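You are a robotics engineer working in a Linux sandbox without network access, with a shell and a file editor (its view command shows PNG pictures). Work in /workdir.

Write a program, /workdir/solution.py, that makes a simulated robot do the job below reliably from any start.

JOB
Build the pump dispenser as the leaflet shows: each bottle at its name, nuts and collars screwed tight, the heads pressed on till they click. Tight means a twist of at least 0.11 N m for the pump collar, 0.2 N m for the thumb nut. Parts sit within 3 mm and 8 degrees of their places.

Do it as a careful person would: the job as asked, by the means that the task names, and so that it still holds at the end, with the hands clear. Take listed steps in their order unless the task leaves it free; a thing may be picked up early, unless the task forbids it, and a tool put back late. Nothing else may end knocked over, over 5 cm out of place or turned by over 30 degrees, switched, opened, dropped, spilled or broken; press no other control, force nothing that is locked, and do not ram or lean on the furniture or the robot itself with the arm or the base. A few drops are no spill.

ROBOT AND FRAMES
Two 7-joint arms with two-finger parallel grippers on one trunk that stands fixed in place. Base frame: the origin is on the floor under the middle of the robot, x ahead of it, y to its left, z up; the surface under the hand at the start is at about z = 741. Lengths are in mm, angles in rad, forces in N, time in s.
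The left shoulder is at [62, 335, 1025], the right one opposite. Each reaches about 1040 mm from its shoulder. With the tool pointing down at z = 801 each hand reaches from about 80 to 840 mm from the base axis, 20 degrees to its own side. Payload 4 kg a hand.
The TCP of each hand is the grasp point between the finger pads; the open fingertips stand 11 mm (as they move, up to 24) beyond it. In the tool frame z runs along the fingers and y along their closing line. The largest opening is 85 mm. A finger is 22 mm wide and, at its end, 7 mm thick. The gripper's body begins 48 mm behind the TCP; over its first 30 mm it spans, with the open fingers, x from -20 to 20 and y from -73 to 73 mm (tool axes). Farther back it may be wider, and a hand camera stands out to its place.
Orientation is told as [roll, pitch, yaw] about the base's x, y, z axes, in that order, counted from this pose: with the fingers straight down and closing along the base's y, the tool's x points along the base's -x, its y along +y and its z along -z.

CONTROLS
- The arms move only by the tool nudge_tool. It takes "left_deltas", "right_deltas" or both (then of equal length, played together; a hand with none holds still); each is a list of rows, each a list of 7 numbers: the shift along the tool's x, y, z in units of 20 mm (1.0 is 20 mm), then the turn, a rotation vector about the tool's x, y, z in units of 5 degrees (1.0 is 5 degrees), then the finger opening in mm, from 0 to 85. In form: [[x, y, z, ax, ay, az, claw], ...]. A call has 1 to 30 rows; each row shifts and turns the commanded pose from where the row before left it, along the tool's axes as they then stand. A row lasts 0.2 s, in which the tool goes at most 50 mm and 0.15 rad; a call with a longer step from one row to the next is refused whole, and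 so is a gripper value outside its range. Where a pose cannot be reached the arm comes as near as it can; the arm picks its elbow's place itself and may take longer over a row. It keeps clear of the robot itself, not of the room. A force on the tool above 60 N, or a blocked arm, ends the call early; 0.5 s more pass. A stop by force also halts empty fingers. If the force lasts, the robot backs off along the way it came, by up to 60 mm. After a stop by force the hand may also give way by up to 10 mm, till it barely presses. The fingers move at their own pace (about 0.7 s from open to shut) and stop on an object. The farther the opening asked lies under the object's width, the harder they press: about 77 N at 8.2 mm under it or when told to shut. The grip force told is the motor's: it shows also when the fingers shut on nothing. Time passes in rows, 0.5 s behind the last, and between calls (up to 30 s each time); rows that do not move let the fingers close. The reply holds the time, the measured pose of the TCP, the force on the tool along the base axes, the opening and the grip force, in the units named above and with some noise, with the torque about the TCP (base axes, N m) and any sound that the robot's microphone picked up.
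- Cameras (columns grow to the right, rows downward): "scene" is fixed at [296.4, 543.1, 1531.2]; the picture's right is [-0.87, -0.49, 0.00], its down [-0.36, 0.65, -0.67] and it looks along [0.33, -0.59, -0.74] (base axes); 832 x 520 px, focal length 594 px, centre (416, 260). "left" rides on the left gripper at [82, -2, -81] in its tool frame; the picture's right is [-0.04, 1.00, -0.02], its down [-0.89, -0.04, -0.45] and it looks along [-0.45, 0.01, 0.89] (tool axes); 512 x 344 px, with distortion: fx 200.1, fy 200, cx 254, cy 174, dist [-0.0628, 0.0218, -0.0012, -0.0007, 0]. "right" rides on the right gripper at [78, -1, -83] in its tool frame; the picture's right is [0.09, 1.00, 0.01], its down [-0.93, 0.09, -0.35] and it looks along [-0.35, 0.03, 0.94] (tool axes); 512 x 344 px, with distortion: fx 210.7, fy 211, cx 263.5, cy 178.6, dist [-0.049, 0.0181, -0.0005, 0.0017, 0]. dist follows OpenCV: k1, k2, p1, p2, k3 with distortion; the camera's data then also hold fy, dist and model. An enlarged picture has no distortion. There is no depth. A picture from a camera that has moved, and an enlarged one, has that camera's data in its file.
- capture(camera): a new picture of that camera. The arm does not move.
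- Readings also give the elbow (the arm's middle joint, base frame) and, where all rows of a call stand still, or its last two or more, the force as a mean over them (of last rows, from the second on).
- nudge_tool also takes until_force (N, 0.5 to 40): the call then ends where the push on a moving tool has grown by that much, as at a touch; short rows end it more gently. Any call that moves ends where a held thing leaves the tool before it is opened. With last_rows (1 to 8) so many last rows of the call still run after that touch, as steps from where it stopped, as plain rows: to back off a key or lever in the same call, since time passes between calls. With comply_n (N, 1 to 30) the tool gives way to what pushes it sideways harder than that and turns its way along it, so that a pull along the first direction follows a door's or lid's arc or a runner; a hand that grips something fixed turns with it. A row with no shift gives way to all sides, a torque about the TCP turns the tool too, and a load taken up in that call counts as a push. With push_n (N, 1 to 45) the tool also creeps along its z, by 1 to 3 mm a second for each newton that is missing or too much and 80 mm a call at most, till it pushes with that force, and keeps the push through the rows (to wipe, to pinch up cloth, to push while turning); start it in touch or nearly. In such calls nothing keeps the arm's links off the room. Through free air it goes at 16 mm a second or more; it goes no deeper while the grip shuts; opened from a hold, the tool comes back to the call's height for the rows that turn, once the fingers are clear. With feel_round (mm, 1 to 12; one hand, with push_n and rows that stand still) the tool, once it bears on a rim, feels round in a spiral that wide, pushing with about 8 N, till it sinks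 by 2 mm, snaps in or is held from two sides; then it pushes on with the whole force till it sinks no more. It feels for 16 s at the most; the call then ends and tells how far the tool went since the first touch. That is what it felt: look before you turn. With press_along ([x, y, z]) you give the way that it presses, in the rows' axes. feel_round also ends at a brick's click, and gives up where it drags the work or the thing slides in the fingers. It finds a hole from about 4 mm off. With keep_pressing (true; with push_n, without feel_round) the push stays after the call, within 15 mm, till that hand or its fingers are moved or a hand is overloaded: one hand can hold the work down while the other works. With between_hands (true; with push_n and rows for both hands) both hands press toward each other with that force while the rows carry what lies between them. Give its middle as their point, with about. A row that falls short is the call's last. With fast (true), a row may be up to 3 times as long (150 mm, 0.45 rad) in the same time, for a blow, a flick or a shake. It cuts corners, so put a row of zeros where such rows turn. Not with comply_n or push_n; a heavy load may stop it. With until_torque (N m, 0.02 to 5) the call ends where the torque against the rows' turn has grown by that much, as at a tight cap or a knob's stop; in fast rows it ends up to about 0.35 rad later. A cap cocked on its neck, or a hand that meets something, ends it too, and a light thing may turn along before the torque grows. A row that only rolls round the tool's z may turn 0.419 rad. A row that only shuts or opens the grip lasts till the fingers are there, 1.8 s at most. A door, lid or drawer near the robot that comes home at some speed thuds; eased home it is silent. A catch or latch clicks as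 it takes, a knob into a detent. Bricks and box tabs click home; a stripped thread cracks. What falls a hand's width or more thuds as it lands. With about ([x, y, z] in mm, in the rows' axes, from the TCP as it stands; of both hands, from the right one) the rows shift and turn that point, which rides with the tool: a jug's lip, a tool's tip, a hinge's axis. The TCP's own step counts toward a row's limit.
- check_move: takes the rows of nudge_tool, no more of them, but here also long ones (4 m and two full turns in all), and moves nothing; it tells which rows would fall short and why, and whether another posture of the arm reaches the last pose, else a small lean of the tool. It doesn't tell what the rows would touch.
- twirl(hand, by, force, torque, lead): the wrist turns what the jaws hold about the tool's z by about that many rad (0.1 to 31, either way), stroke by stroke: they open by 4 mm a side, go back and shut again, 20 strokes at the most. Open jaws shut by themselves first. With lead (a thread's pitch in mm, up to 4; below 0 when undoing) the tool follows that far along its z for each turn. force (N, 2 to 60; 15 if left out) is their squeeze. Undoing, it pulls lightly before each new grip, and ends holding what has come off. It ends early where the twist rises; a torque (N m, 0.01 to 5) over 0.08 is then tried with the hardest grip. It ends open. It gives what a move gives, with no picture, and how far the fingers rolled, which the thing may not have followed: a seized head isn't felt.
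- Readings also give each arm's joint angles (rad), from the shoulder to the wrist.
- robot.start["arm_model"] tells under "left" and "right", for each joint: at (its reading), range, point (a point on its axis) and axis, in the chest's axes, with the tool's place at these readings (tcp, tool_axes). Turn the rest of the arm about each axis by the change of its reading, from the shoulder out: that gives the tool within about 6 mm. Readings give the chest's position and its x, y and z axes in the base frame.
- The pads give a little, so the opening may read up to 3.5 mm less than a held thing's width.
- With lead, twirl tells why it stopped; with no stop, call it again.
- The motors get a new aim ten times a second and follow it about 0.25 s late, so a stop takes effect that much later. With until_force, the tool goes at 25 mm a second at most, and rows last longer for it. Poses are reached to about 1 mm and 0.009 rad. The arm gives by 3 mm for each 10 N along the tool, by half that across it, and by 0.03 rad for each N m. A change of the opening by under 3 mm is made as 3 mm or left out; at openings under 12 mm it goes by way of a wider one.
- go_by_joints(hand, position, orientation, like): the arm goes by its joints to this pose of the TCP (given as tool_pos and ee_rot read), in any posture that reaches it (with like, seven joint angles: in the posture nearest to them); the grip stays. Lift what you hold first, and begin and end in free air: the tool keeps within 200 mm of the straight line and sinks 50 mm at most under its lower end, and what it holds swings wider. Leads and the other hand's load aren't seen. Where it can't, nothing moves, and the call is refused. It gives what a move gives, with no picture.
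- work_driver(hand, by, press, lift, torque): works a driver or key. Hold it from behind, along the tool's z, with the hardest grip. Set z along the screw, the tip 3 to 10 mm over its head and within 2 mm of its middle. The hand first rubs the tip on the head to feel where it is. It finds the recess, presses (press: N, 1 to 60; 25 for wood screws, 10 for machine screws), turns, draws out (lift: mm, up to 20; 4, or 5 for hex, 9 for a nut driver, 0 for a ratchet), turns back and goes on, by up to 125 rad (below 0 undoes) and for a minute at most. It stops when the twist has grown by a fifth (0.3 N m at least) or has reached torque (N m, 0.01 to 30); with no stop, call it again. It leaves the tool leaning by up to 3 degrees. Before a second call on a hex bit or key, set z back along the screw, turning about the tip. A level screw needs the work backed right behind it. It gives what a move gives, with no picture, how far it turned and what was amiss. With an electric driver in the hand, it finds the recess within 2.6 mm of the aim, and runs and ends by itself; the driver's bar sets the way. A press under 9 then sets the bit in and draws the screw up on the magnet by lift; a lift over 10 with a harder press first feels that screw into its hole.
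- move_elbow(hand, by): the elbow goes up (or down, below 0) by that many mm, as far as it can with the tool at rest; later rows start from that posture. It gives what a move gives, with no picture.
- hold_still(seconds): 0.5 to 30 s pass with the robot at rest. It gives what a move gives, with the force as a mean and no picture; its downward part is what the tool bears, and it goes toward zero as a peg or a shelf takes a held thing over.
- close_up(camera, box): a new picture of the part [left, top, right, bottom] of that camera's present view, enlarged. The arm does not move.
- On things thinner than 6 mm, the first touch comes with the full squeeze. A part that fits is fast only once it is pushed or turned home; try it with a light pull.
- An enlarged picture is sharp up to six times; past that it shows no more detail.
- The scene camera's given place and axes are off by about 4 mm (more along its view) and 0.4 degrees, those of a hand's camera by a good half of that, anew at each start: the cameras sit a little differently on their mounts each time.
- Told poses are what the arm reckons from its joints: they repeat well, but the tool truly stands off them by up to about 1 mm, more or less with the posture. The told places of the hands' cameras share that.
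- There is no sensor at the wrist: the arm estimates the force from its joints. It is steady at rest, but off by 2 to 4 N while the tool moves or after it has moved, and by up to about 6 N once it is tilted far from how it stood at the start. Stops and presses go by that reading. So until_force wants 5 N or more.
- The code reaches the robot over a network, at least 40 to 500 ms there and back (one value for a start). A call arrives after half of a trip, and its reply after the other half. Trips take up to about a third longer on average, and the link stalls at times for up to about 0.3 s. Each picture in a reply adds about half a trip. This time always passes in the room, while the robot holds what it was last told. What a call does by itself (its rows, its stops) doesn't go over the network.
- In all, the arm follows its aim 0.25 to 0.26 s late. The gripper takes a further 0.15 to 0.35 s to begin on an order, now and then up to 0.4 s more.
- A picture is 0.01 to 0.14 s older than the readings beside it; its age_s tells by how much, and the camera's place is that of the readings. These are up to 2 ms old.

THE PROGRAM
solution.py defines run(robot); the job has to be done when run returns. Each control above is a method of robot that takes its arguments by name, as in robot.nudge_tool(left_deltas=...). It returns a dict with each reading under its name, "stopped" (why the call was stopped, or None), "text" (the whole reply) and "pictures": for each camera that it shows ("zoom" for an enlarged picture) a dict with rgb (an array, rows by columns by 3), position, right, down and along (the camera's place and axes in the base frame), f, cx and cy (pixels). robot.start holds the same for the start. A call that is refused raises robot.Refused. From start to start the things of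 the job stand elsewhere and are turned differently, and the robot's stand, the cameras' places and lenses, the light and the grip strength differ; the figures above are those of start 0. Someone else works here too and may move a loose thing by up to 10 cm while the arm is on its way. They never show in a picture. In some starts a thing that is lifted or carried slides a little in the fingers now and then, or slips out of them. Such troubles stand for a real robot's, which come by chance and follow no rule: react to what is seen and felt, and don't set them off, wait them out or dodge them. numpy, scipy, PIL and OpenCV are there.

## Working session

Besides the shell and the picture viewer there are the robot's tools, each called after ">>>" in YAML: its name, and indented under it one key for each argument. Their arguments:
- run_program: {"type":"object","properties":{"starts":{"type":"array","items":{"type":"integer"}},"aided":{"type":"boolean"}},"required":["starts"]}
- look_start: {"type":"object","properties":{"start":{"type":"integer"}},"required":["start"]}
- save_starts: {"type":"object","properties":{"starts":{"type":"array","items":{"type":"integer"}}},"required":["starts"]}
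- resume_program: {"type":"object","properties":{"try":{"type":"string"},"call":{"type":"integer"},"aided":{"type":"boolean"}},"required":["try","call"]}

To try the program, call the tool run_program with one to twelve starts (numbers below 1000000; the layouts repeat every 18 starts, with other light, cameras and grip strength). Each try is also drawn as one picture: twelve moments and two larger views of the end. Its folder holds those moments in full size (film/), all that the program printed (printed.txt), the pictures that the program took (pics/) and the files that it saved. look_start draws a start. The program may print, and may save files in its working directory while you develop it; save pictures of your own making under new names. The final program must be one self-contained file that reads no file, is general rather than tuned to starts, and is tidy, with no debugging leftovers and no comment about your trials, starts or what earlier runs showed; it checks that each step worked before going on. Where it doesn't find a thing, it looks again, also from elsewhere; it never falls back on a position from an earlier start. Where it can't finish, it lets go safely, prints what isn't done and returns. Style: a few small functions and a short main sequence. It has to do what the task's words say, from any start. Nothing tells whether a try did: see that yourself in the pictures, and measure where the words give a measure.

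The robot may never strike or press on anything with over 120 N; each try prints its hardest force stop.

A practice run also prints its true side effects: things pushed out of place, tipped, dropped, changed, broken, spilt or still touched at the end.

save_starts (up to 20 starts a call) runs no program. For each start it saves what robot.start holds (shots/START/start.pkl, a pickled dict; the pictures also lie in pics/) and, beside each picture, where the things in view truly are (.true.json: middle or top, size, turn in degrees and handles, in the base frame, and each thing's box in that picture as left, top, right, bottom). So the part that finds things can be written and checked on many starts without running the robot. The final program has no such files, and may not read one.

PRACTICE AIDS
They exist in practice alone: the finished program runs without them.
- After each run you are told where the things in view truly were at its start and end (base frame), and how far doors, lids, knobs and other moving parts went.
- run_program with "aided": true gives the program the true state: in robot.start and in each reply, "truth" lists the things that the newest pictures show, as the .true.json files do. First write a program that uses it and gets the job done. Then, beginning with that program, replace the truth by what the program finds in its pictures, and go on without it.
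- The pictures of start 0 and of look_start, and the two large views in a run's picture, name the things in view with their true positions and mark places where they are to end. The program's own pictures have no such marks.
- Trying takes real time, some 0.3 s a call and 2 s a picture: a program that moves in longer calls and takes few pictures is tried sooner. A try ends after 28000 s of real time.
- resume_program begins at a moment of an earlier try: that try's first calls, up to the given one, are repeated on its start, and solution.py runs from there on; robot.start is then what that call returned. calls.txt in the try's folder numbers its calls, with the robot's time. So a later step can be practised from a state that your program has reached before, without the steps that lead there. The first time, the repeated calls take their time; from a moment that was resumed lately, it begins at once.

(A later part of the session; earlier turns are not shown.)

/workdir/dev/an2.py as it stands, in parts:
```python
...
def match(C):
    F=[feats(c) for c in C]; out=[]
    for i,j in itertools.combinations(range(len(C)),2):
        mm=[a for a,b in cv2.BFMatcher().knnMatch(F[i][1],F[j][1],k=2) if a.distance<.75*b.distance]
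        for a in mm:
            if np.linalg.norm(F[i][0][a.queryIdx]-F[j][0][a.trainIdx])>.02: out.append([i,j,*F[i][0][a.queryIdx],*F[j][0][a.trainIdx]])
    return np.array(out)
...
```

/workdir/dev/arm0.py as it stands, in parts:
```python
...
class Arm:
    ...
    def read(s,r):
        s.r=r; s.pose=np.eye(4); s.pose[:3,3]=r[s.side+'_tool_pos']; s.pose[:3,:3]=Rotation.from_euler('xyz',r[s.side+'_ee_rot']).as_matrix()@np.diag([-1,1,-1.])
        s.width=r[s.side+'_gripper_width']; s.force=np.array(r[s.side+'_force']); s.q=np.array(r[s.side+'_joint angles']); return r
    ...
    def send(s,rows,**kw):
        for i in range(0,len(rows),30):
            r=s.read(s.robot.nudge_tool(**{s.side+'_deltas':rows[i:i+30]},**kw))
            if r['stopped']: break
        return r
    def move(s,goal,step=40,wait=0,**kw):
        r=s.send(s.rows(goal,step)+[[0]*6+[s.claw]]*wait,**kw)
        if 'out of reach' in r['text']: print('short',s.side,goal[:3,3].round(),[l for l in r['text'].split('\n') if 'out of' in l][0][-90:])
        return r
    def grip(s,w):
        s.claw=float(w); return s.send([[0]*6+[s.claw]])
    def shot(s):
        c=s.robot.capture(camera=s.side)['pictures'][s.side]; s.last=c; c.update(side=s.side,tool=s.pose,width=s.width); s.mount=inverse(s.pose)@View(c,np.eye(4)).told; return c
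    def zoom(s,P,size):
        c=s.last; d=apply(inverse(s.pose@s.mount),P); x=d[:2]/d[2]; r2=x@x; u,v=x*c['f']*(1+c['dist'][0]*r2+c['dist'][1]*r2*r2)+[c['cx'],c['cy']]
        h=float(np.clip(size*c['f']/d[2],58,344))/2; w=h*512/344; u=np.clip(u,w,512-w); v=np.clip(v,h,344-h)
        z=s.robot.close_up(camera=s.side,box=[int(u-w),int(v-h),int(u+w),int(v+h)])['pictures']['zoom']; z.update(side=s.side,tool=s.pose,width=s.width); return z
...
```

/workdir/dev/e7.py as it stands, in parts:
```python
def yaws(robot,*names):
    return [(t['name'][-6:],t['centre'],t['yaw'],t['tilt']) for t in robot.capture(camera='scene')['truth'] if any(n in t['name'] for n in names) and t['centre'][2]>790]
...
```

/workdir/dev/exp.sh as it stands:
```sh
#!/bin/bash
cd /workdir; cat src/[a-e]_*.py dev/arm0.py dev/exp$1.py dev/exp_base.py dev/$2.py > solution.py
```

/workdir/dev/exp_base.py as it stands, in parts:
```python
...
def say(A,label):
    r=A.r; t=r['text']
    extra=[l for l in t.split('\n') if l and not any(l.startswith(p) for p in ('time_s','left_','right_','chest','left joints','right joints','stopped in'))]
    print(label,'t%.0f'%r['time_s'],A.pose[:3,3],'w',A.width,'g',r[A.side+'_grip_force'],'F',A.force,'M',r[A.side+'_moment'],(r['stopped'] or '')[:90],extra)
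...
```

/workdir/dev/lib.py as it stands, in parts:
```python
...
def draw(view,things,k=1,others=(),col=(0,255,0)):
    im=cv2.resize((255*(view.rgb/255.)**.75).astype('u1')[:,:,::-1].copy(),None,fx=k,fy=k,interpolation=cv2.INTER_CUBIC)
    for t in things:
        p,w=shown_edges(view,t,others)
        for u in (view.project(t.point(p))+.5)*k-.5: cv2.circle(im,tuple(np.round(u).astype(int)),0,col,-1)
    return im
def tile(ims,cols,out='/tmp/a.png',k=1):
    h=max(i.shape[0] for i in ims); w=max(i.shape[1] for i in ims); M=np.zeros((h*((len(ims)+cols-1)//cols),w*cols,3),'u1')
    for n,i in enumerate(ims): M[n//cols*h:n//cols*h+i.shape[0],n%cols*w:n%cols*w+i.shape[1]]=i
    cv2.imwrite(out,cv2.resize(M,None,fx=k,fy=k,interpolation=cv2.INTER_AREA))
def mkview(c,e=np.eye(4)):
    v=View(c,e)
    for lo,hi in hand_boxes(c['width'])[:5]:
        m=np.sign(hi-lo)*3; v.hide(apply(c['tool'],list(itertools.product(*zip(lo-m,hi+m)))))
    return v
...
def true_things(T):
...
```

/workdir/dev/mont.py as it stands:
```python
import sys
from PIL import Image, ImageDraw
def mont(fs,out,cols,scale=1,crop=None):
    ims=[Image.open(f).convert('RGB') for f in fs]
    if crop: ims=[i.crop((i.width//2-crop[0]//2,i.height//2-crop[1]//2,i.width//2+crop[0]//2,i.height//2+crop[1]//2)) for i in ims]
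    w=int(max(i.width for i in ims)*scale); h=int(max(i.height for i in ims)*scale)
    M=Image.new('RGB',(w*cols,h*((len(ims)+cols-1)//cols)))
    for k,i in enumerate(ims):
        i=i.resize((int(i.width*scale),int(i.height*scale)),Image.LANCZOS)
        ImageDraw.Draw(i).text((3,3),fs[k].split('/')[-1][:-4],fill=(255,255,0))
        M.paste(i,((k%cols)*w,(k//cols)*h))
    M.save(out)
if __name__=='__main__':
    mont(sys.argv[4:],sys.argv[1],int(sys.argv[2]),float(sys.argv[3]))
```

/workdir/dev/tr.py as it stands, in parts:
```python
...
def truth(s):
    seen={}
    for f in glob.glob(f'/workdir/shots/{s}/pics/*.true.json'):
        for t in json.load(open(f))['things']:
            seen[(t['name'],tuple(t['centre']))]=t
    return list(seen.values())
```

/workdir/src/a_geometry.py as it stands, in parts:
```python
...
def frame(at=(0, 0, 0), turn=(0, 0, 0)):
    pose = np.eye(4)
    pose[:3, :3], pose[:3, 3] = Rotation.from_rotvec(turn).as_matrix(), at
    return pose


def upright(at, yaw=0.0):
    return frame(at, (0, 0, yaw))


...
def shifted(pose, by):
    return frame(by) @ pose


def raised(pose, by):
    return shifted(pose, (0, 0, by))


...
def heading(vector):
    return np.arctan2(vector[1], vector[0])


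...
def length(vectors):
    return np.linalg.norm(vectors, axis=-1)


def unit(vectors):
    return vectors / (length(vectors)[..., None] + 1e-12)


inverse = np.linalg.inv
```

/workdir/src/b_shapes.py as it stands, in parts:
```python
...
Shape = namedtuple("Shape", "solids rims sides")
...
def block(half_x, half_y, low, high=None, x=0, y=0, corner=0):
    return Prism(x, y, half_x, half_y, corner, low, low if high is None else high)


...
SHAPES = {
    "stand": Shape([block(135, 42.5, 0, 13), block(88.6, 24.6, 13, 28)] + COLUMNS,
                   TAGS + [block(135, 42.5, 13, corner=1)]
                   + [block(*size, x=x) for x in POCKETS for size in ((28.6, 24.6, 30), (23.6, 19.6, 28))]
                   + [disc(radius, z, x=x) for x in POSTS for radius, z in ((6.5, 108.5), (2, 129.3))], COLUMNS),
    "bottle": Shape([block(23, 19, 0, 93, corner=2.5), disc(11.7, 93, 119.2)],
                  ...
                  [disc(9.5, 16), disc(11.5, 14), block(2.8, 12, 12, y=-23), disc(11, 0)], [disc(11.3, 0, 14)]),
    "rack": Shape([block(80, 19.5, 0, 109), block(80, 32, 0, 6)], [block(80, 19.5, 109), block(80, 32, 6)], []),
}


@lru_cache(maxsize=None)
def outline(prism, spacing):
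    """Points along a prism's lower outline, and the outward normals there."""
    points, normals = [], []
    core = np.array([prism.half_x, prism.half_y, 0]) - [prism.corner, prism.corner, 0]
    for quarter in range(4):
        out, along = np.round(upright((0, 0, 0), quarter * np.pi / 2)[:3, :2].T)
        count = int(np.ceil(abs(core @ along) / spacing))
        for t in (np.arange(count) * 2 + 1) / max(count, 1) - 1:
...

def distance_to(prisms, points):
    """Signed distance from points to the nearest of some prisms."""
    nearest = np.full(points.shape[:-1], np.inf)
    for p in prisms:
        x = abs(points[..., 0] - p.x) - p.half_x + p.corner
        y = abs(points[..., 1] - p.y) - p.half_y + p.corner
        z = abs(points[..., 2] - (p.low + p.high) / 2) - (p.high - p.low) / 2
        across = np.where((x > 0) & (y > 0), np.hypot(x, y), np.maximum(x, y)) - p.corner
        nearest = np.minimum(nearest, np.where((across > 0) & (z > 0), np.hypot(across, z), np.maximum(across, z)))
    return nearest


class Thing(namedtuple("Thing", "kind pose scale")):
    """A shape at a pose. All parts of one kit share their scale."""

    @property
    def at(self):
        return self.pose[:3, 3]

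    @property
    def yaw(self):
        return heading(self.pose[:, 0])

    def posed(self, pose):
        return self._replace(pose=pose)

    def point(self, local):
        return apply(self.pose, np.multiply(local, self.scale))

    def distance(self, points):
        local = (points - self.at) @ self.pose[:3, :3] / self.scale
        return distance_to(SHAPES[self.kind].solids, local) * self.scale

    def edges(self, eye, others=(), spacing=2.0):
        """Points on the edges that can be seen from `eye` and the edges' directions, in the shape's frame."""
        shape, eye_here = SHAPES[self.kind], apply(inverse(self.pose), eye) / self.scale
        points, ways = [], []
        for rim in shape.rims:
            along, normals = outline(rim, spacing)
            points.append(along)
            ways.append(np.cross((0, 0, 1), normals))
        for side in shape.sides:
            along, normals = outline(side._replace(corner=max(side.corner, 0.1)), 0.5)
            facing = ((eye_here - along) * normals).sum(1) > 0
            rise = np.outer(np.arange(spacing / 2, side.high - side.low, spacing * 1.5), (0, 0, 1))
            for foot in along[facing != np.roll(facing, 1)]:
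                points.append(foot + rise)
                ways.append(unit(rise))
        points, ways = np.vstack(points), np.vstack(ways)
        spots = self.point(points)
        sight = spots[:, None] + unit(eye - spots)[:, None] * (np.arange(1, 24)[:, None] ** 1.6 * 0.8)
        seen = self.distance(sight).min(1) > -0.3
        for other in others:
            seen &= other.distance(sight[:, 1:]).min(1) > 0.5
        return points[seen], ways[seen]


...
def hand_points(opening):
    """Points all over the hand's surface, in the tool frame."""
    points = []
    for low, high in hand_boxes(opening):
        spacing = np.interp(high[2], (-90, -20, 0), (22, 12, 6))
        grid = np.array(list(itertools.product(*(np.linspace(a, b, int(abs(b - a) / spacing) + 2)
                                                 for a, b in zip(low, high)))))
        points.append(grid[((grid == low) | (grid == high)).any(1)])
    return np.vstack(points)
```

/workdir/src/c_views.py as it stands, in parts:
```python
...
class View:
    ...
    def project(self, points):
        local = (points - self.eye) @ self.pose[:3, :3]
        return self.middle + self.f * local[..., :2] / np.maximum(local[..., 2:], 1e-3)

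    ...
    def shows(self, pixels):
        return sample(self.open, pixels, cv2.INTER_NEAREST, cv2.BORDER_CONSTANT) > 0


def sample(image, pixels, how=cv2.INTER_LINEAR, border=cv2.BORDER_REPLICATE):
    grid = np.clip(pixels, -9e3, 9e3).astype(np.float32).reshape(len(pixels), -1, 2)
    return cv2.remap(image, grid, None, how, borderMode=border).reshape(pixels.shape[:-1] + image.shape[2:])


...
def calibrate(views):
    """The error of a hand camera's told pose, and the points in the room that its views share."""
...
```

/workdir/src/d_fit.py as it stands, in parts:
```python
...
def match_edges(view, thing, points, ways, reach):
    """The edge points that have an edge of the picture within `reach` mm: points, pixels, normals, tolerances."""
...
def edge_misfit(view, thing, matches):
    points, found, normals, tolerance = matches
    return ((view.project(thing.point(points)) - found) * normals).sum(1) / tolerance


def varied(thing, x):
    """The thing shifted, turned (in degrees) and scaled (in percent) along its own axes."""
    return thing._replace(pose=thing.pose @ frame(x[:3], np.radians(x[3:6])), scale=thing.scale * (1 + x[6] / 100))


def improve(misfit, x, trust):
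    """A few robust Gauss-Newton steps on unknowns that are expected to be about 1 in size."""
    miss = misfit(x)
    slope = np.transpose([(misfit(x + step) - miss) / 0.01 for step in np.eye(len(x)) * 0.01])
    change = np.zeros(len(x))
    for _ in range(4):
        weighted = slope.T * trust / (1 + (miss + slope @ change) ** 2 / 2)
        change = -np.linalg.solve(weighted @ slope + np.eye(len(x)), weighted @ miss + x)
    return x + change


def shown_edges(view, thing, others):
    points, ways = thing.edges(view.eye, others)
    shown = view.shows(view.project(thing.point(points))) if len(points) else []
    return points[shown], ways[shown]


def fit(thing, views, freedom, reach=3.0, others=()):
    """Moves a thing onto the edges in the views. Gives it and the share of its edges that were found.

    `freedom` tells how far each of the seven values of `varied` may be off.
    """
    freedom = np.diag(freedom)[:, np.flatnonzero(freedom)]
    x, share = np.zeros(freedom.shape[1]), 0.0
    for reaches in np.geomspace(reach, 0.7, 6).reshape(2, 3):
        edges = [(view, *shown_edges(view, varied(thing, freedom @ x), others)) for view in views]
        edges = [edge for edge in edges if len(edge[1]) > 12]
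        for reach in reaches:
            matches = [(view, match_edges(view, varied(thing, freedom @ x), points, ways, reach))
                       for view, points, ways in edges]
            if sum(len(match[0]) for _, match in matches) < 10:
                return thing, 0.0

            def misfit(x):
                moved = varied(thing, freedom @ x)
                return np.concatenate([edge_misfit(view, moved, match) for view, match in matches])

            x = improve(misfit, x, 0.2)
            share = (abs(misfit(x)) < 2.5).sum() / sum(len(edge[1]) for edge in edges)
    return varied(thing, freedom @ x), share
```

>>> resume_program:
  try: "018_start11"
  call: 118
  aided: true

```text
start 11: the program ran to its end; ended at 591 s after 66 calls; force stops 0; side effects: pd head2 is still touched; picture: runs/019_start11/film.png
truly, at the start (base frame, mm): dispenser stand middle [700.0, 56.0, 804.0], turned -88.0 degrees; shampoo refill bottle middle [725.0, 357.0, 799.0], turned 120.0 degrees; dip tube pump middle [774.0, -195.0, 815.0], turned -27.0 degrees; conditioner refill bottle middle [634.0, 257.0, 799.0], turned 122.0 degrees; dip tube pump middle [776.0, -245.0, 815.0], turned 101.0 degrees; body wash refill bottle middle [730.0, 456.0, 799.0], turned -68.0 degrees; dip tube pump middle [779.0, -296.0, 815.0], turned 116.0 degrees; locking bar middle [480.0, 104.0, 751.0], turned -76.0 degrees; pump collar middle [654.0, -136.0, 747.0], turned -82.0 degrees; pump head middle [499.0, -141.0, 744.0], turned -46.0 degrees; pump collar middle [693.0, -216.0, 747.0], turned -58.0 degrees; pump head middle [655.0, 352.0, 744.0], turned -109.0 degrees; pump collar middle [685.0, -331.0, 747.0], turned -101.0 degrees; pump head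 middle [591.0, -156.0, 744.0], turned -76.0 degrees; thumb nut middle [571.0, 295.0, 743.0], turned -101.0 degrees; thumb nut middle [479.0, -245.0, 743.0], turned -103.0 degrees
truly, at the end (base frame, mm): dispenser stand middle [700.0, 56.0, 804.0], turned -88.0 degrees; shampoo refill bottle middle [697.0, 120.0, 814.0], turned 93.0 degrees; dip tube pump middle [701.0, 57.0, 840.0], turned -26.0 degrees; conditioner refill bottle middle [700.0, 56.0, 814.0], turned 91.0 degrees; dip tube pump middle [776.0, -245.0, 815.0], turned 101.0 degrees; body wash refill bottle middle [702.0, -7.0, 814.0], turned -87.0 degrees; dip tube pump middle [779.0, -296.0, 815.0], turned 116.0 degrees; locking bar middle [700.0, 57.0, 856.0], turned -88.0 degrees; pump collar middle [726.0, -134.0, 747.0], turned -82.0 degrees; pump head middle [499.0, -141.0, 744.0], turned -46.0 degrees; pump collar middle [693.0, -216.0, 747.0], turned -58.0 degrees; pump head middle [655.0, 352.0, 744.0], turned -109.0 degrees; pump collar middle [701.0, 56.0, 873.0], turned -125.0 degrees; pump head middle [688.0, 56.0, 913.0], turned -87.0 degrees; thumb nut middle [695.0, 179.0, 867.0], turned -4.0 degrees; thumb nut middle [479.0, -245.0, 743.0], turned -103.0 degrees
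2, 0.17]  []
up t381 [ 653.7 -136.5 1041.1] w 0.0 g 43.8 F [-1.2 -0.3 -0.5] M [-0.09, -0.29, 0.09]  []
at t390 [ 683.4 -330.1  763.6] w 55.4 g 0.0 F [-0.5 -0.2  0.4] M [-0.17, -0.23, 0.15]  []
shut t393 [ 683.5 -330.2  763.9] w 33.9 g 55.2 F [-0.6 -0.2  0.8] M [-0.17, -0.24, 0.14]  []
up t397 [ 683.  -328.3 1039.7] w 33.9 g 54.9 F [-1.3 -0.5  0.4] M [0.02, -0.32, 0.05]  []
over t404 [699.3  56.9 943.8] w 33.9 g 54.3 F [-1.   0.2 -0.3] M [-0.19, -0.23, -0.07]  []
down t408 [698.8  56.5 899.5] w 33.9 g 54.9 F [-1.3  1.   0.5] M [-0.23, -0.07, 0.0] stopped in row 19 (right hand): the force on the tool changed by as much as was asked; the []
goal z 888.2949999999998
[('collar', [700.0, 56.0, 882.0], -101.0, 0)]
[('collar', [701.0, 56.0, 882.0], -102.0, 0)]
at t422 [699.8  57.3 894.2] w 48.4 g 0.2 F [ 0.5 -3.1 -0.3] M [0.38, -0.12, 0.1]  []
{'by': 31, 'force': 15, 'torque': 0.06, 'lead': 3} 64s [698.7  55.4 887.1] 14.312 6  [(' stand', [700.0, 56.0, 804.0], -88.0, 0), ('collar', [699.0, 56.0, 875.0], 158.0, 0)] []
{'by': 1, 'force': 15, 'torque': 0.08, 'lead': 3} 14s [698.5  55.4 886.9] 0.995 1  [(' stand', [700.0, 56.0, 804.0], -88.0, 0), ('collar', [700.0, 56.0, 874.0], 100.0, 0)] []
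{'by': 1, 'force': 15, 'torque': 0.11, 'lead': 3} 14s [698.   55.6 886.6] 0.995 1  [(' stand', [700.0, 56.0, 804.0], -88.0, 0), ('collar', [700.0, 56.0, 874.0], 44.0, 0)] []
{'by': 1, 'force': 15, 'torque': 0.15, 'lead': 3} 14s [698.9  56.3 886.6] 0.995 1  [(' stand', [700.0, 56.0, 804.0], -88.0, 0), ('collar', [700.0, 56.0, 873.0], -12.0, 0)] []
{'by': 1, 'force': 15, 'torque': 0.2, 'lead': 3} 14s [698.6  56.  886.2] 0.995 1  [(' stand', [700.0, 56.0, 804.0], -88.0, 0), ('collar', [700.0, 56.0, 873.0], -69.0, 0)] []
{'by': 1, 'force': 15, 'torque': 0.25, 'lead': 3} 14s [698.3  55.5 886. ] 0.995 1  [(' stand', [700.0, 56.0, 804.0], -88.0, 0), ('collar', [700.0, 56.0, 872.0], -126.0, 0)] []
at t576 [ 602.8 -151.9  761. ] w 45.2 g 0.1 F [-1.  -0.2  0.1] M [-0.08, -0.17, 0.2]  []
shut t579 [ 603.1 -151.7  761.7] w 24.2 g 55.0 F [-1.   0.3  1.1] M [-0.02, -0.21, 0.15]  []
up t583 [ 601.8 -150.8 1039.8] w 24.2 g 54.3 F [-1.7 -0.7 -1.1] M [0.11, -0.22, -0.07]  []
over t588 [700.1  57.  941.1] w 24.2 g 54.6 F [-0.7 -0.6 -0.7] M [0.03, -0.15, 0.13]  []
down t591 [700.8  57.4 931. ] w 24.2 g 54.3 F [-0.8 -0.5  1.2] M [-0.19, -0.28, 0.08] stopped in row 9 (right hand): the force on the tool changed by as much as was asked; the  []
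goal z 925.36
[('p head', [688.0, 56.0, 913.0], -87.0, 0)]
```

```bash
cd /workdir; head -8 runs/019_start11/printed.txt;  python dev/mont.py /tmp/a.png 3 1 runs/019_start11/pics/*zoom.png
```

```text
at t374 [ 652.9 -135.2  764.9] w 55.4 g 0.0 F [-1.4 -0.8  1.6] M [-0.04, -0.23, 0.17]  []
shut t377 [ 653.  -135.2  765.2] w 0.0 g 43.6 F [-1.3 -0.8  1.5] M [-0.03, -0.22, 0.17]  []
up t381 [ 653.7 -136.5 1041.1] w 0.0 g 43.8 F [-1.2 -0.3 -0.5] M [-0.09, -0.29, 0.09]  []
at t390 [ 683.4 -330.1  763.6] w 55.4 g 0.0 F [-0.5 -0.2  0.4] M [-0.17, -0.23, 0.15]  []
shut t393 [ 683.5 -330.2  763.9] w 33.9 g 55.2 F [-0.6 -0.2  0.8] M [-0.17, -0.24, 0.14]  []
up t397 [ 683.  -328.3 1039.7] w 33.9 g 54.9 F [-1.3 -0.5  0.4] M [0.02, -0.32, 0.05]  []
over t404 [699.3  56.9 943.8] w 33.9 g 54.3 F [-1.   0.2 -0.3] M [-0.19, -0.23, -0.07]  []
down t408 [698.8  56.5 899.5] w 33.9 g 54.9 F [-1.3  1.   0.5] M [-0.23, -0.07, 0.0] stopped in row 19 (right hand): the force on the tool changed by as much as was asked; the []
```

View /tmp/a.png

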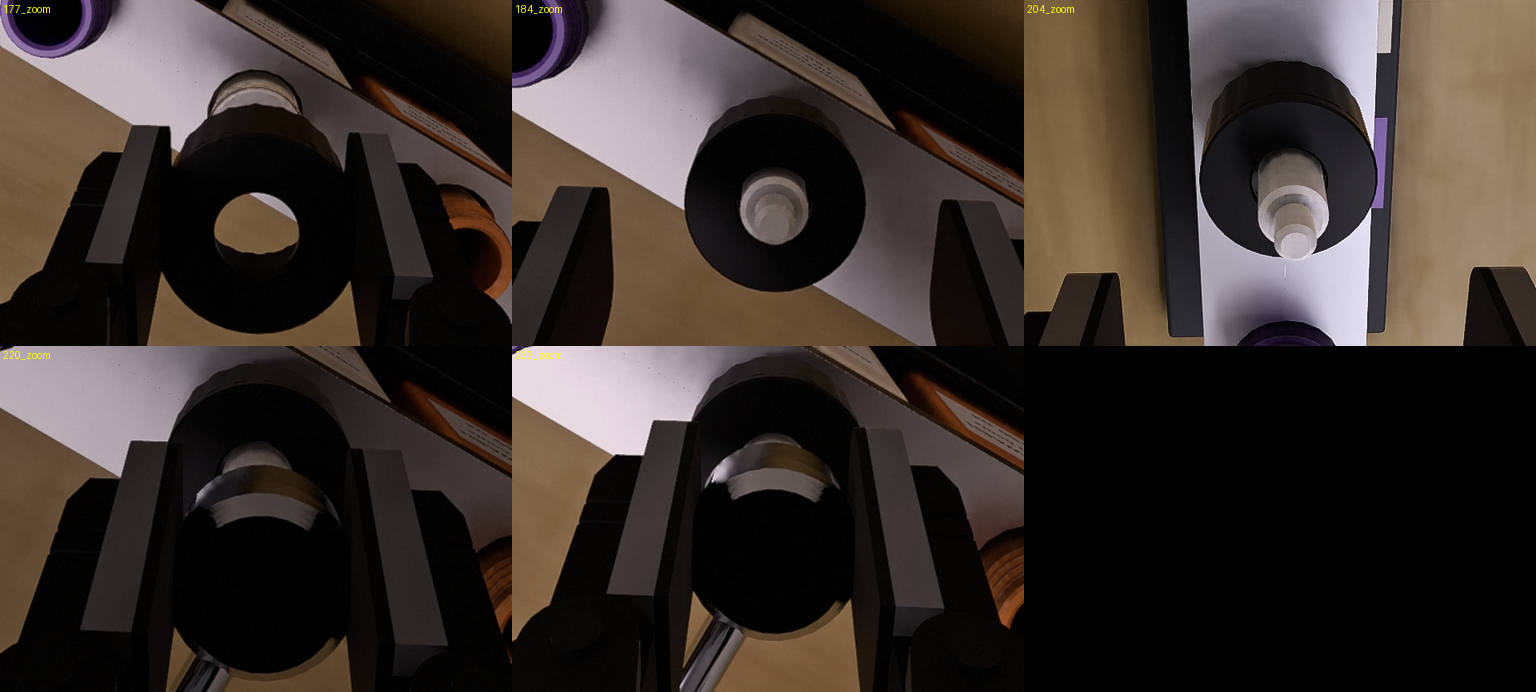

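```bash
cd /workdir && tail -3 runs/019_start11/calls.txt; grep -n twirl runs/019_start11/calls.txt | tail -2; sed -n 1,5p dev/e7.py > dev/e9.py; cat >> dev/e9.py <<'E'
def run(robot):
    L=Arm(robot,'left'); R=Arm(robot,'right'); R.claw=0.
    d=R.pose[:3,:3].T@[0,0,-1.5/20]
    for i in range(14):
        R.send([[*map(float,d),0,0,0,0]]+[[0]*7]*2); say(R,'p'); print(yaws(robot,'head'))
        if R.force[2]>44 or R.r['stopped']: break
    print(R.r.keys())
    R.shot(); R.zoom(R.pose[:3,3]-(0,0,20),50)
    R.send([[*map(float,-d*R.force[2]/6),0,0,0,0]]); say(R,'eased'); R.grip(40); R.move(raised(R.pose,30),wait=3); R.zoom(R.pose[:3,3]-(0,0,50),60); print(yaws(robot,'head'))
E
dev/exp.sh 11 e9
```

```text
182 590.7 s nudge_tool
183 590.7 s capture
184 590.9 s close_up
160:160 543.1 s twirl
162:162 557.5 s twirl
```

>>> resume_program:
  try: "019_start11"
  call: 182
  aided: true

```text
start 11: the program ran to its end; ended at 613 s after 35 calls; force stops 0; side effects: the hand isn't clear of pd head2; picture: runs/020_start11/film.png
truly, at the start (base frame, mm): dispenser stand middle [700.0, 56.0, 804.0], turned -88.0 degrees; shampoo refill bottle middle [725.0, 357.0, 799.0], turned 120.0 degrees; dip tube pump middle [774.0, -195.0, 815.0], turned -27.0 degrees; conditioner refill bottle middle [634.0, 257.0, 799.0], turned 122.0 degrees; dip tube pump middle [776.0, -245.0, 815.0], turned 101.0 degrees; body wash refill bottle middle [730.0, 456.0, 799.0], turned -68.0 degrees; dip tube pump middle [779.0, -296.0, 815.0], turned 116.0 degrees; locking bar middle [480.0, 104.0, 751.0], turned -76.0 degrees; pump collar middle [654.0, -136.0, 747.0], turned -82.0 degrees; pump head middle [499.0, -141.0, 744.0], turned -46.0 degrees;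 pump collar middle [693.0, -216.0, 747.0], turned -58.0 degrees; pump head middle [655.0, 352.0, 744.0], turned -109.0 degrees; pump collar middle [685.0, -331.0, 747.0], turned -101.0 degrees; pump head middle [591.0, -156.0, 744.0], turned -76.0 degrees; thumb nut middle [571.0, 295.0, 743.0], turned -101.0 degrees; thumb nut middle [479.0, -245.0, 743.0], turned -103.0 degrees
truly, at the end (base frame, mm): dispenser stand middle [700.0, 56.0, 804.0], turned -88.0 degrees; shampoo refill bottle middle [697.0, 120.0, 814.0], turned 93.0 degrees; dip tube pump middle [701.0, 57.0, 840.0], turned -25.0 degrees; conditioner refill bottle middle [701.0, 57.0, 814.0], turned 92.0 degrees; dip tube pump middle [776.0, -245.0, 815.0], turned 101.0 degrees; body wash refill bottle middle [702.0, -7.0, 814.0], turned -87.0 degrees; dip tube pump middle [779.0, -296.0, 815.0], turned 116.0 degrees; locking bar middle [700.0, 57.0, 856.0], turned -88.0 degrees; pump collar middle [726.0, -134.0, 747.0], turned -82.0 degrees; pump head middle [499.0, -141.0, 744.0], turned -46.0 degrees; pump collar middle [693.0, -216.0, 747.0], turned -58.0 degrees; pump head middle [655.0, 352.0, 744.0], turned -109.0 degrees; pump collar middle [701.0, 57.0, 872.0], turned -124.0 degrees; pump head middle [688.0, 57.0, 906.0], turned -87.0 degrees; thumb nut middle [695.0, 179.0, 867.0], turned -4.0 degrees; thumb nut middle [479.0, -245.0, 743.0], turned -103.0 degrees
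p t592 [700.5  57.6 931.1] w 24.2 g 54.8 F [-0.9 -0.6  2.8] M [-0.18, -0.26, 0.1]  []
[('p head', [688.0, 56.0, 913.0], -87.0, 0)]
p t593 [700.6  57.7 930.8] w 24.2 g 54.6 F [-1.  -0.7  3.4] M [-0.2, -0.25, 0.11]  []
[('p head', [688.0, 56.0, 913.0], -87.0, 0)]
p t594 [700.5  57.5 930.4] w 24.2 g 54.9 F [-1.  -0.6  5. ] M [-0.15, -0.16, 0.07]  []
[('p head', [688.0, 56.0, 913.0], -87.0, 0)]
p t596 [700.7  57.7 930.3] w 24.2 g 54.6 F [-1.1 -0.8  5.9] M [-0.16, -0.19, 0.15]  []
[('p head', [688.0, 56.0, 913.0], -87.0, 0)]
p t597 [700.6  57.5 929.7] w 24.2 g 54.8 F [-1.5 -0.3  7.7] M [-0.07, -0.14, 0.2]  []
[('p head', [688.0, 56.0, 912.0], -87.0, 0)]
p t598 [700.7  57.9 929.5] w 24.2 g 54.6 F [-1.4 -0.9  9.2] M [-0.13, -0.09, 0.19]  []
[('p head', [688.0, 56.0, 912.0], -87.0, 0)]
p t600 [700.6  57.4 928.5] w 24.2 g 54.5 F [-1.4 -0.7  9.3] M [-0.01, 0.07, 0.2]  []
[('p head', [688.0, 56.0, 911.0], -87.0, 0)]
p t601 [700.9  57.8 928.5] w 24.2 g 54.6 F [-1.7 -1.  10.3] M [-0.03, -0.02, 0.12]  []
[('p head', [688.0, 57.0, 911.0], -87.0, 0)]
p t602 [701.4  57.8 928. ] w 24.2 g 54.9 F [-2.1 -0.7 12. ] M [-0.07, -0.01, 0.08]  []
[('p head', [689.0, 56.0, 910.0], -87.0, 0)]
p t604 [701.2  57.9 927.7] w 24.2 g 54.4 F [-1.8 -0.9 12.8] M [-0.16, -0.01, 0.07]  []
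[('p head', [689.0, 57.0, 910.0], -87.0, 0)]
p t605 [700.8  57.6 923.9] w 24.2 g 54.5 F [-1.2 -0.7 10.4] M [-0.04, -0.09, 0.09]  ['heard: snap']
[('p head', [688.0, 56.0, 906.0], -87.0, 0)]
p t606 [701.3  58.1 923.9] w 24.2 g 54.8 F [-2.1 -1.4 12.2] M [-0.11, -0.09, 0.08]  []
[('p head', [689.0, 57.0, 906.0], -87.0, 0)]
p t608 [701.1  58.  923.9] w 24.2 g 54.8 F [-1.8 -1.  12.9] M [-0.15, -0.11, 0.06]  []
[('p head', [689.0, 57.0, 906.0], -87.0, 0)]
p t609 [701.4  58.4 923.7] w 24.2 g 54.7 F [-2.2 -1.  15. ] M [-0.07, -0.2, 0.19]  []
[('p head', [689.0, 57.0, 906.0], -87.0, 0)]
dict_keys(['stopped', 'text', 'time_s', 'left_tool_pos', 'left_ee_rot', 'left_force', 'left_mean force', 'left_moment', 'left_gripper_width', 'left_grip_force', 'left_joint angles', 'left_elbow', 'right_tool_pos', 'right_ee_rot', 'right_force', 'right_mean force', 'right_moment', 'right_gripper_width', 'right_grip_force', 'right_joint angles', 'right_elbow', "right joints allow a turn about the tool's z of", 'chest position', 'chest axes', 'truth', 'pictures'])
eased t610 [701.5  58.3 923.8] w 24.2 g 54.6 F [-2.1 -0.5 11. ] M [-0.1, -0.17, 0.19]  []
[('p head', [688.0, 57.0, 906.0], -87.0, 0)]
```

```bash
cd /workdir; head -12 runs/020_start11/printed.txt
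```

```text
p t592 [700.5  57.6 931.1] w 24.2 g 54.8 F [-0.9 -0.6  2.8] M [-0.18, -0.26, 0.1]  []
[('p head', [688.0, 56.0, 913.0], -87.0, 0)]
p t593 [700.6  57.7 930.8] w 24.2 g 54.6 F [-1.  -0.7  3.4] M [-0.2, -0.25, 0.11]  []
[('p head', [688.0, 56.0, 913.0], -87.0, 0)]
p t594 [700.5  57.5 930.4] w 24.2 g 54.9 F [-1.  -0.6  5. ] M [-0.15, -0.16, 0.07]  []
[('p head', [688.0, 56.0, 913.0], -87.0, 0)]
p t596 [700.7  57.7 930.3] w 24.2 g 54.6 F [-1.1 -0.8  5.9] M [-0.16, -0.19, 0.15]  []
[('p head', [688.0, 56.0, 913.0], -87.0, 0)]
p t597 [700.6  57.5 929.7] w 24.2 g 54.8 F [-1.5 -0.3  7.7] M [-0.07, -0.14, 0.2]  []
[('p head', [688.0, 56.0, 912.0], -87.0, 0)]
p t598 [700.7  57.9 929.5] w 24.2 g 54.6 F [-1.4 -0.9  9.2] M [-0.13, -0.09, 0.19]  []
[('p head', [688.0, 56.0, 912.0], -87.0, 0)]
```

```bash
cd /workdir
df -h /workdir /tmp | cat; cat > dev/t2.py <<'E'
exec(open('/workdir/dev/lib.py').read())
import os
def load(s):
    T,S=pickle.load(open(f'/workdir/data/survey_{s}.pkl','rb')); f=f'/workdir/data/cal_{s}.pkl'
    if not os.path.exists(f): pickle.dump({side:calibrate([mkview(c) for c in S if c['side']==side]) for side in ('left','right')},open(f,'wb'))
    C=pickle.load(open(f,'rb'))
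    return [mkview(c,C[c['side']][0]) for c in S],np.vstack([c[1] for c in C.values()]),true_things(truth(s))
ALL=[18,19,20,3,4,5,6,7,8,9,10,11]
if __name__=='__main__':
  for s in ALL:
    V,P,TT=load(s); z=TT[0].at[2]; P=P[P[:,2]>z+15]
    rng=np.random.default_rng(0); tri=P[rng.integers(len(P),size=(300,3))]; N=unit(np.cross(tri[:,1]-tri[:,0],tri[:,2]-tri[:,0]))
    on=abs(N@P.T-(N*tri[:,0]).sum(1)[:,None])<3; on[length(N)<.5]=0; Q=P[on[on.sum(1).argmax()]]
    n=np.linalg.svd(Q-Q.mean(0),full_matrices=False)[2][2]; n*=np.sign(n[2]); x=unit(np.cross((0,0,1),n)); y=np.cross(n,x)
    c=Q.mean(0); c=c-y*(c[2]-z)/y[2]; u=(Q-c)@x; v=(Q-c)@y
    print(s,len(P),len(Q),'lean %.0f yaw %.0f'%(np.degrees(np.arcsin(n[2])),np.degrees(heading(-n))),c+x*np.percentile(u,[.5,99.5]).mean(),np.percentile(u,[0,.5,99.5,100]),np.percentile(v,[99.5,100]),'stand',TT[0].at[:2])
E
python dev/t2.py
```

```text
Filesystem      Size  Used Avail Use% Mounted on
/dev/vda        252G  2.2G   79G   3% /
/dev/vda        252G  2.2G   79G   3% /
18 976 643 lean 30 yaw 1 [857.01  -9.82 741.  ] [-197.59 -196.02  233.91  235.28] [223.21 228.34] stand [711. -33.]
19 793 511 lean 30 yaw 5 [ 859.89 -105.27  745.  ] [-190.73 -181.91  174.34  175.06] [180.95 197.51] stand [718. -43.]
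20 1220 816 lean 30 yaw -9 [798.04 -12.56 739.  ] [-211.79 -211.04  187.09  200.15] [273.88 283.42] stand [691. -90.]
3 578 302 lean 30 yaw -9 [869.53 -24.1  735.5 ] [-207.53 -193.88  175.59  176.15] [152.22 172.89] stand [720. -83.]
4 690 439 lean 30 yaw 2 [817.98 -24.05 745.5 ] [-198.77 -196.19  164.34  165.67] [207.34 210.41] stand [697. -41.]
5 1200 756 lean 30 yaw -9 [ 864.75 -147.6   731.5 ] [-183.84 -180.89  180.93  190.55] [233.35 237.74] stand [ 696. -122.]
6 875 529 lean 30 yaw -6 [849.5  -23.47 731.5 ] [-200.6  -190.25  211.19  235.25] [229.   244.92] stand [ 722. -103.]
7 596 394 lean 30 yaw -2 [857.98 -49.76 735.  ] [-202.68 -190.16  197.44  197.72] [177.21 180.54] stand [698. -95.]
8 787 575 lean 30 yaw -1 [855.72  11.97 741.5 ] [-166.26 -164.61  198.33  211.14] [185.72 195.55] stand [676. -45.]
9 665 448 lean 30 yaw -2 [ 824.04 -104.74  748.5 ] [-215.46 -202.25  184.46  185.79] [209.96 211.72] stand [677. -51.]
10 711 493 lean 30 yaw -7 [837.56 -51.71 736.  ] [-225.47 -217.81  178.62  183.2 ] [221.32 230.39] stand [721. -41.]
11 819 537 lean 30 yaw 15 [823.16 115.06 735.5 ] [-164.96 -158.73  193.92  227.45] [242.97 246.07] stand [700.  56.]
```

```bash
cd /workdir && cat > dev/t3.py <<'E'
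__name__='x'; exec(open('/workdir/dev/t2.py').read())
ims=[]
for s in [18,19,3,8,10,11]:
    V,P,TT=load(s); z=TT[0].at[2]; P=P[P[:,2]>z+15]
    rng=np.random.default_rng(0); tri=P[rng.integers(len(P),size=(300,3))]; N=unit(np.cross(tri[:,1]-tri[:,0],tri[:,2]-tri[:,0]))
    on=abs(N@P.T-(N*tri[:,0]).sum(1)[:,None])<3; on[length(N)<.5]=0; Q=P[on[on.sum(1).argmax()]]
    n=np.linalg.svd(Q-Q.mean(0),full_matrices=False)[2][2]; n*=np.sign(n[2]); x=unit(np.cross((0,0,1),n)); y=np.cross(n,x)
    c=Q.mean(0); c=c-y*(c[2]-z)/y[2]; u=(Q-c)@x; c=c+x*np.percentile(u,[.5,99.5]).mean()
    g=np.mgrid[380:-20:-1,-300:300]; S=c+g[0][...,None]*y+g[1][...,None]*x
    A=np.array([np.where(v.shows(v.project(S))[...,None],sample(v.rgb,v.project(S)),np.nan) for v in V])
    im=np.nan_to_num(np.nanmedian(A,0)).astype('u1')[:,:,::-1].copy(); im[:,::50]=(0,255,0); im[380::-50]=(0,255,0); ims.append(im); print(s,TT[0].scale)
tile(ims,2)
E
python dev/t3.py 2>/dev/null
```

```text
18 1.0333333333333334
19 0.9259259259259259
3 1.0592592592592593
8 0.9629629629629629
10 0.9407407407407408
11 1.0629629629629629
```

View /tmp/a.png

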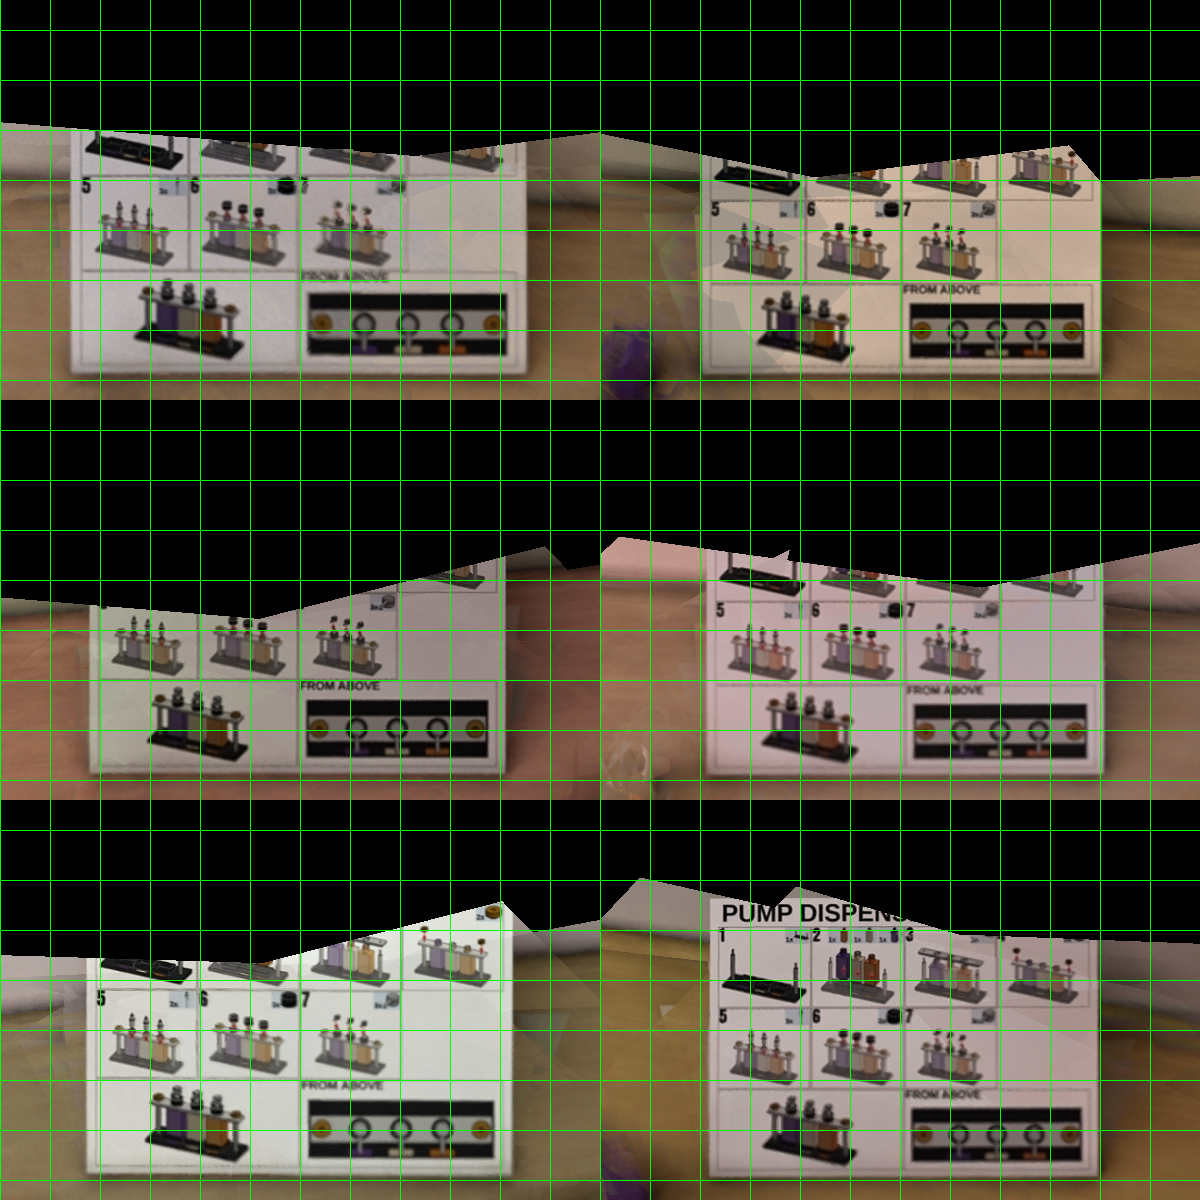

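```bash
cd /workdir && python - <<'E'
import re
p='src/b_shapes.py'; s=open(p).read()
s=s.replace('''    "rack": Shape([block(80, 19.5, 0, 109), block(80, 32, 0, 6)], [block(80, 19.5, 109), block(80, 32, 6)], []),
''','''    "rack": Shape([block(80, 19.5, 0, 109), block(80, 32, 0, 6)], [block(80, 19.5, 109), block(80, 32, 6)], []),
    "rest": Shape([block(85, 30, 0, 11)], [], []),
    "leaflet": Shape([block(200, 150, -200, 0, y=150)], [], []),
''')
s=s.replace('''def distance_to(prisms, points):''','''@lru_cache(maxsize=None)
def skin(kind):
    """Points all round a shape."""
    return np.vstack([outline(solid, 3.0)[0] + (0, 0, z) for solid in SHAPES[kind].solids
                      for z in np.linspace(0, solid.high - solid.low, int(solid.high - solid.low) // 12 + 2)])


def distance_to(prisms, points):''')
s=s.replace('''    def posed(self, pose):
        return self._replace(pose=pose)
''','''    @property
    def middle(self):
        return self.point((0, 0, skin(self.kind)[:, 2].max() / 2))

    @property
    def lean(self):
        return np.arccos(np.clip(self.pose[2, 2], -1, 1))

    def posed(self, pose):
        return self._replace(pose=pose)

    def turned(self, yaw):
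        return self.posed(upright(self.middle, yaw) @ shifted(self.pose, -self.middle))
''')
s=s.replace('''    def edges(self, eye''','''    def gap(self, points, limit=30.0):
        """The distance of the nearest of the points, or `limit` if that is less."""
        local = (points - self.at) @ self.pose[:3, :3] / self.scale
        near = (local > skin(self.kind).min(0) - limit) & (local < skin(self.kind).max(0) + limit)
        return (distance_to(SHAPES[self.kind].solids, local[near.all(-1)]) * self.scale).min(initial=limit)

    def edges(self, eye''')
s=s.replace("(22, 12, 6)","(16, 10, 5)")
open(p,'w').write(s)

p='src/d_fit.py'; s=open(p).read()
a=s.index('def varied'); b=s.index('def improve')
s=s[:a]+s[b:]
a=s.index('def fit(')
s=s[:a]+'''def fit(thing, views, freedom, reach=3.0, others=(), axes=None):
    """Moves a thing onto the edges in the views. Gives it and the share of its edges that were found.

    `freedom` tells how far it may be off: in mm along and in degrees about the `axes`, and in percent of its size.
    """
    axes = upright(thing.middle) if axes is None else axes
    freedom = np.diag(freedom)[:, np.flatnonzero(freedom)]

    def varied(x):
        shift, turn, growth = np.split(freedom @ x, (3, 6))
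        pose = axes @ frame(shift, np.radians(turn)) @ inverse(axes) @ thing.pose
        return Thing(thing.kind, pose, thing.scale * (1 + growth[0] / 100))

    def misfit(x):
        moved = varied(x)
        return np.concatenate([edge_misfit(view, moved, match) for view, match in matches])

    x = np.zeros(freedom.shape[1])
    for reaches in np.geomspace(reach, 0.7, 6).reshape(2, 3):
        edges = [(view, *shown_edges(view, varied(x), others)) for view in views]
        edges = [edge for edge in edges if len(edge[1]) > 12]
        for reach in reaches:
            matches = [(view, match_edges(view, varied(x), points, ways, reach)) for view, points, ways in edges]
            if sum(len(match[0]) for _, match in matches) < 10:
                return thing, 0.0
            x = improve(misfit, x, 0.2)
    return varied(x), (abs(misfit(x)) < 2.5).sum() / sum(len(edge[1]) for edge in edges)


'''
open(p,'w').write(s)
E
cat > dev/t4.py <<'E'
exec(open('/workdir/dev/lib.py').read())
G=pickle.load(open('/workdir/dev/geo0.pkl','rb')); print([type(g) for g in G], len(G[2]), G[2][0][:-1] if isinstance(G[2][0],tuple) else G[2][0].keys())
print(pickle.load(open('/workdir/dev/geo0E.pkl','rb')))
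E
python dev/t4.py; sed -n 1,25p dev/geo1.py
```

```text
[<class 'dict'>, <class 'list'>, <class 'list'>] 70 dict_keys(['position', 'right', 'down', 'along', 'f', 'cx', 'cy', 'age_s', 'rgb', 'side', 'tool', 'width', 'name', 'P'])
{'left': array([[ 1.  , -0.  , -0.  , -1.62],
       [ 0.  ,  1.  , -0.01,  0.58],
       [ 0.  ,  0.01,  1.  ,  3.  ],
       [ 0.  ,  0.  ,  0.  ,  1.  ]]), 'right': array([[ 1.  , -0.  , -0.  ,  0.41],
       [ 0.  ,  1.  ,  0.  , -0.97],
       [ 0.  , -0.  ,  1.  ,  0.11],
       [ 0.  ,  0.  ,  0.  ,  1.  ]])}
exec(open('/workdir/src/a_geometry.py').read()+open('/workdir/src/c_views.py').read())
import pickle
np.set_printoptions(precision=2,suppress=True,linewidth=200)
st,S,Z=pickle.load(open('/workdir/dev/geo0.pkl','rb'))
E={}
for side in ('left','right'):
    V=[View(c,np.eye(4)) for c in S if c['side']==side]
    e,p=calibrate(V); E[side]=e; h,b=np.histogram(p[:,2],np.arange(725,760,1.))
    print(e[:3,3],np.degrees(turn_of(e)),len(p),h)
pickle.dump(E,open('/workdir/dev/geo0E.pkl','wb'))
K=1.034
def rect(z,o,u,v,w,h,res,grid=5):
    V=View(z,E[z['side']]); a,b=np.meshgrid(np.arange(-w,w,1/res),np.arange(h[1],h[0],-1/res))
    P=np.array(o)+K*(a[...,None]*np.array(u)+b[...,None]*np.array(v)); im=sample(V.rgb,V.project(P),cv2.INTER_CUBIC); im=(255*(im/255.)**.6).astype('u1')[:,:,::-1].copy()
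    for x in range(-int(w//grid)*grid,int(w),grid):
        for y in range(int(h[0]//grid+1)*grid,int(h[1])+1,grid):
            p=(int((x+w)*res),int((h[1]-y)*res)); cv2.circle(im,p,1 if x and y else 2,(0,0,255) if x%(2*grid)==0 and y%(2*grid)==0 else (0,255,0),-1)
    return im
if __name__=='__main__':
    a=np.radians(-106); u=np.array([np.cos(a),np.sin(a),0]); v=np.array([-u[1],u[0],0]); c=np.array([711,-32.4,741])
    ims=[rect(Z[31],c-u*80*K+[0,0,h*K],u,v,60,(-48,48),5) for h in (12,26)]
    a=np.radians(87); u2=np.array([np.cos(a),np.sin(a),0]); v2=np.array([-u2[1],u2[0],0])
    ims.append(rect(Z[16],np.array([566,177,760.6])+u2*80*K,u2,v2,60,(-48,48),5))
    def side(i,o,w,h,res):
        V=View(Z[i],E[Z[i]['side']]); d=unit((np.array(o)-V.eye)*[1,1,0]); return rect(Z[i],o,[d[1],-d[0],0],[0,0,1],w,h,res)
```

```bash
cd /workdir && cat > dev/t4.py <<'E'
exec(open('/workdir/dev/lib.py').read())
G=pickle.load(open('/workdir/dev/geo0.pkl','rb')); E=pickle.load(open('/workdir/dev/geo0E.pkl','rb'))
TT=true_things(truth(0)); ims=[]
for t in TT:
    if t.kind!='head': continue
    V=[mkview(z,E[z['side']]) for z in G[2] if 'head' in z['name'] and length(np.array(z['P'])-t.at)<30]
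    c,sh=fit(t,V,(3,3,2,0,0,5,0),2); print(len(V),c.at-t.at,np.degrees(c.yaw-t.yaw),sh)
    ims+=[draw(v,[c]) for v in V[:4]]
tile(ims[:9],3)
E
python dev/t4.py
```

```text
0 [0. 0. 0.] 0.0 0.0
5 [-0.44  0.26  0.87] 1.613285883535726 0.6381156316916489
5 [0.83 0.33 0.14] -0.5099711070895369 0.8175824175824176
```

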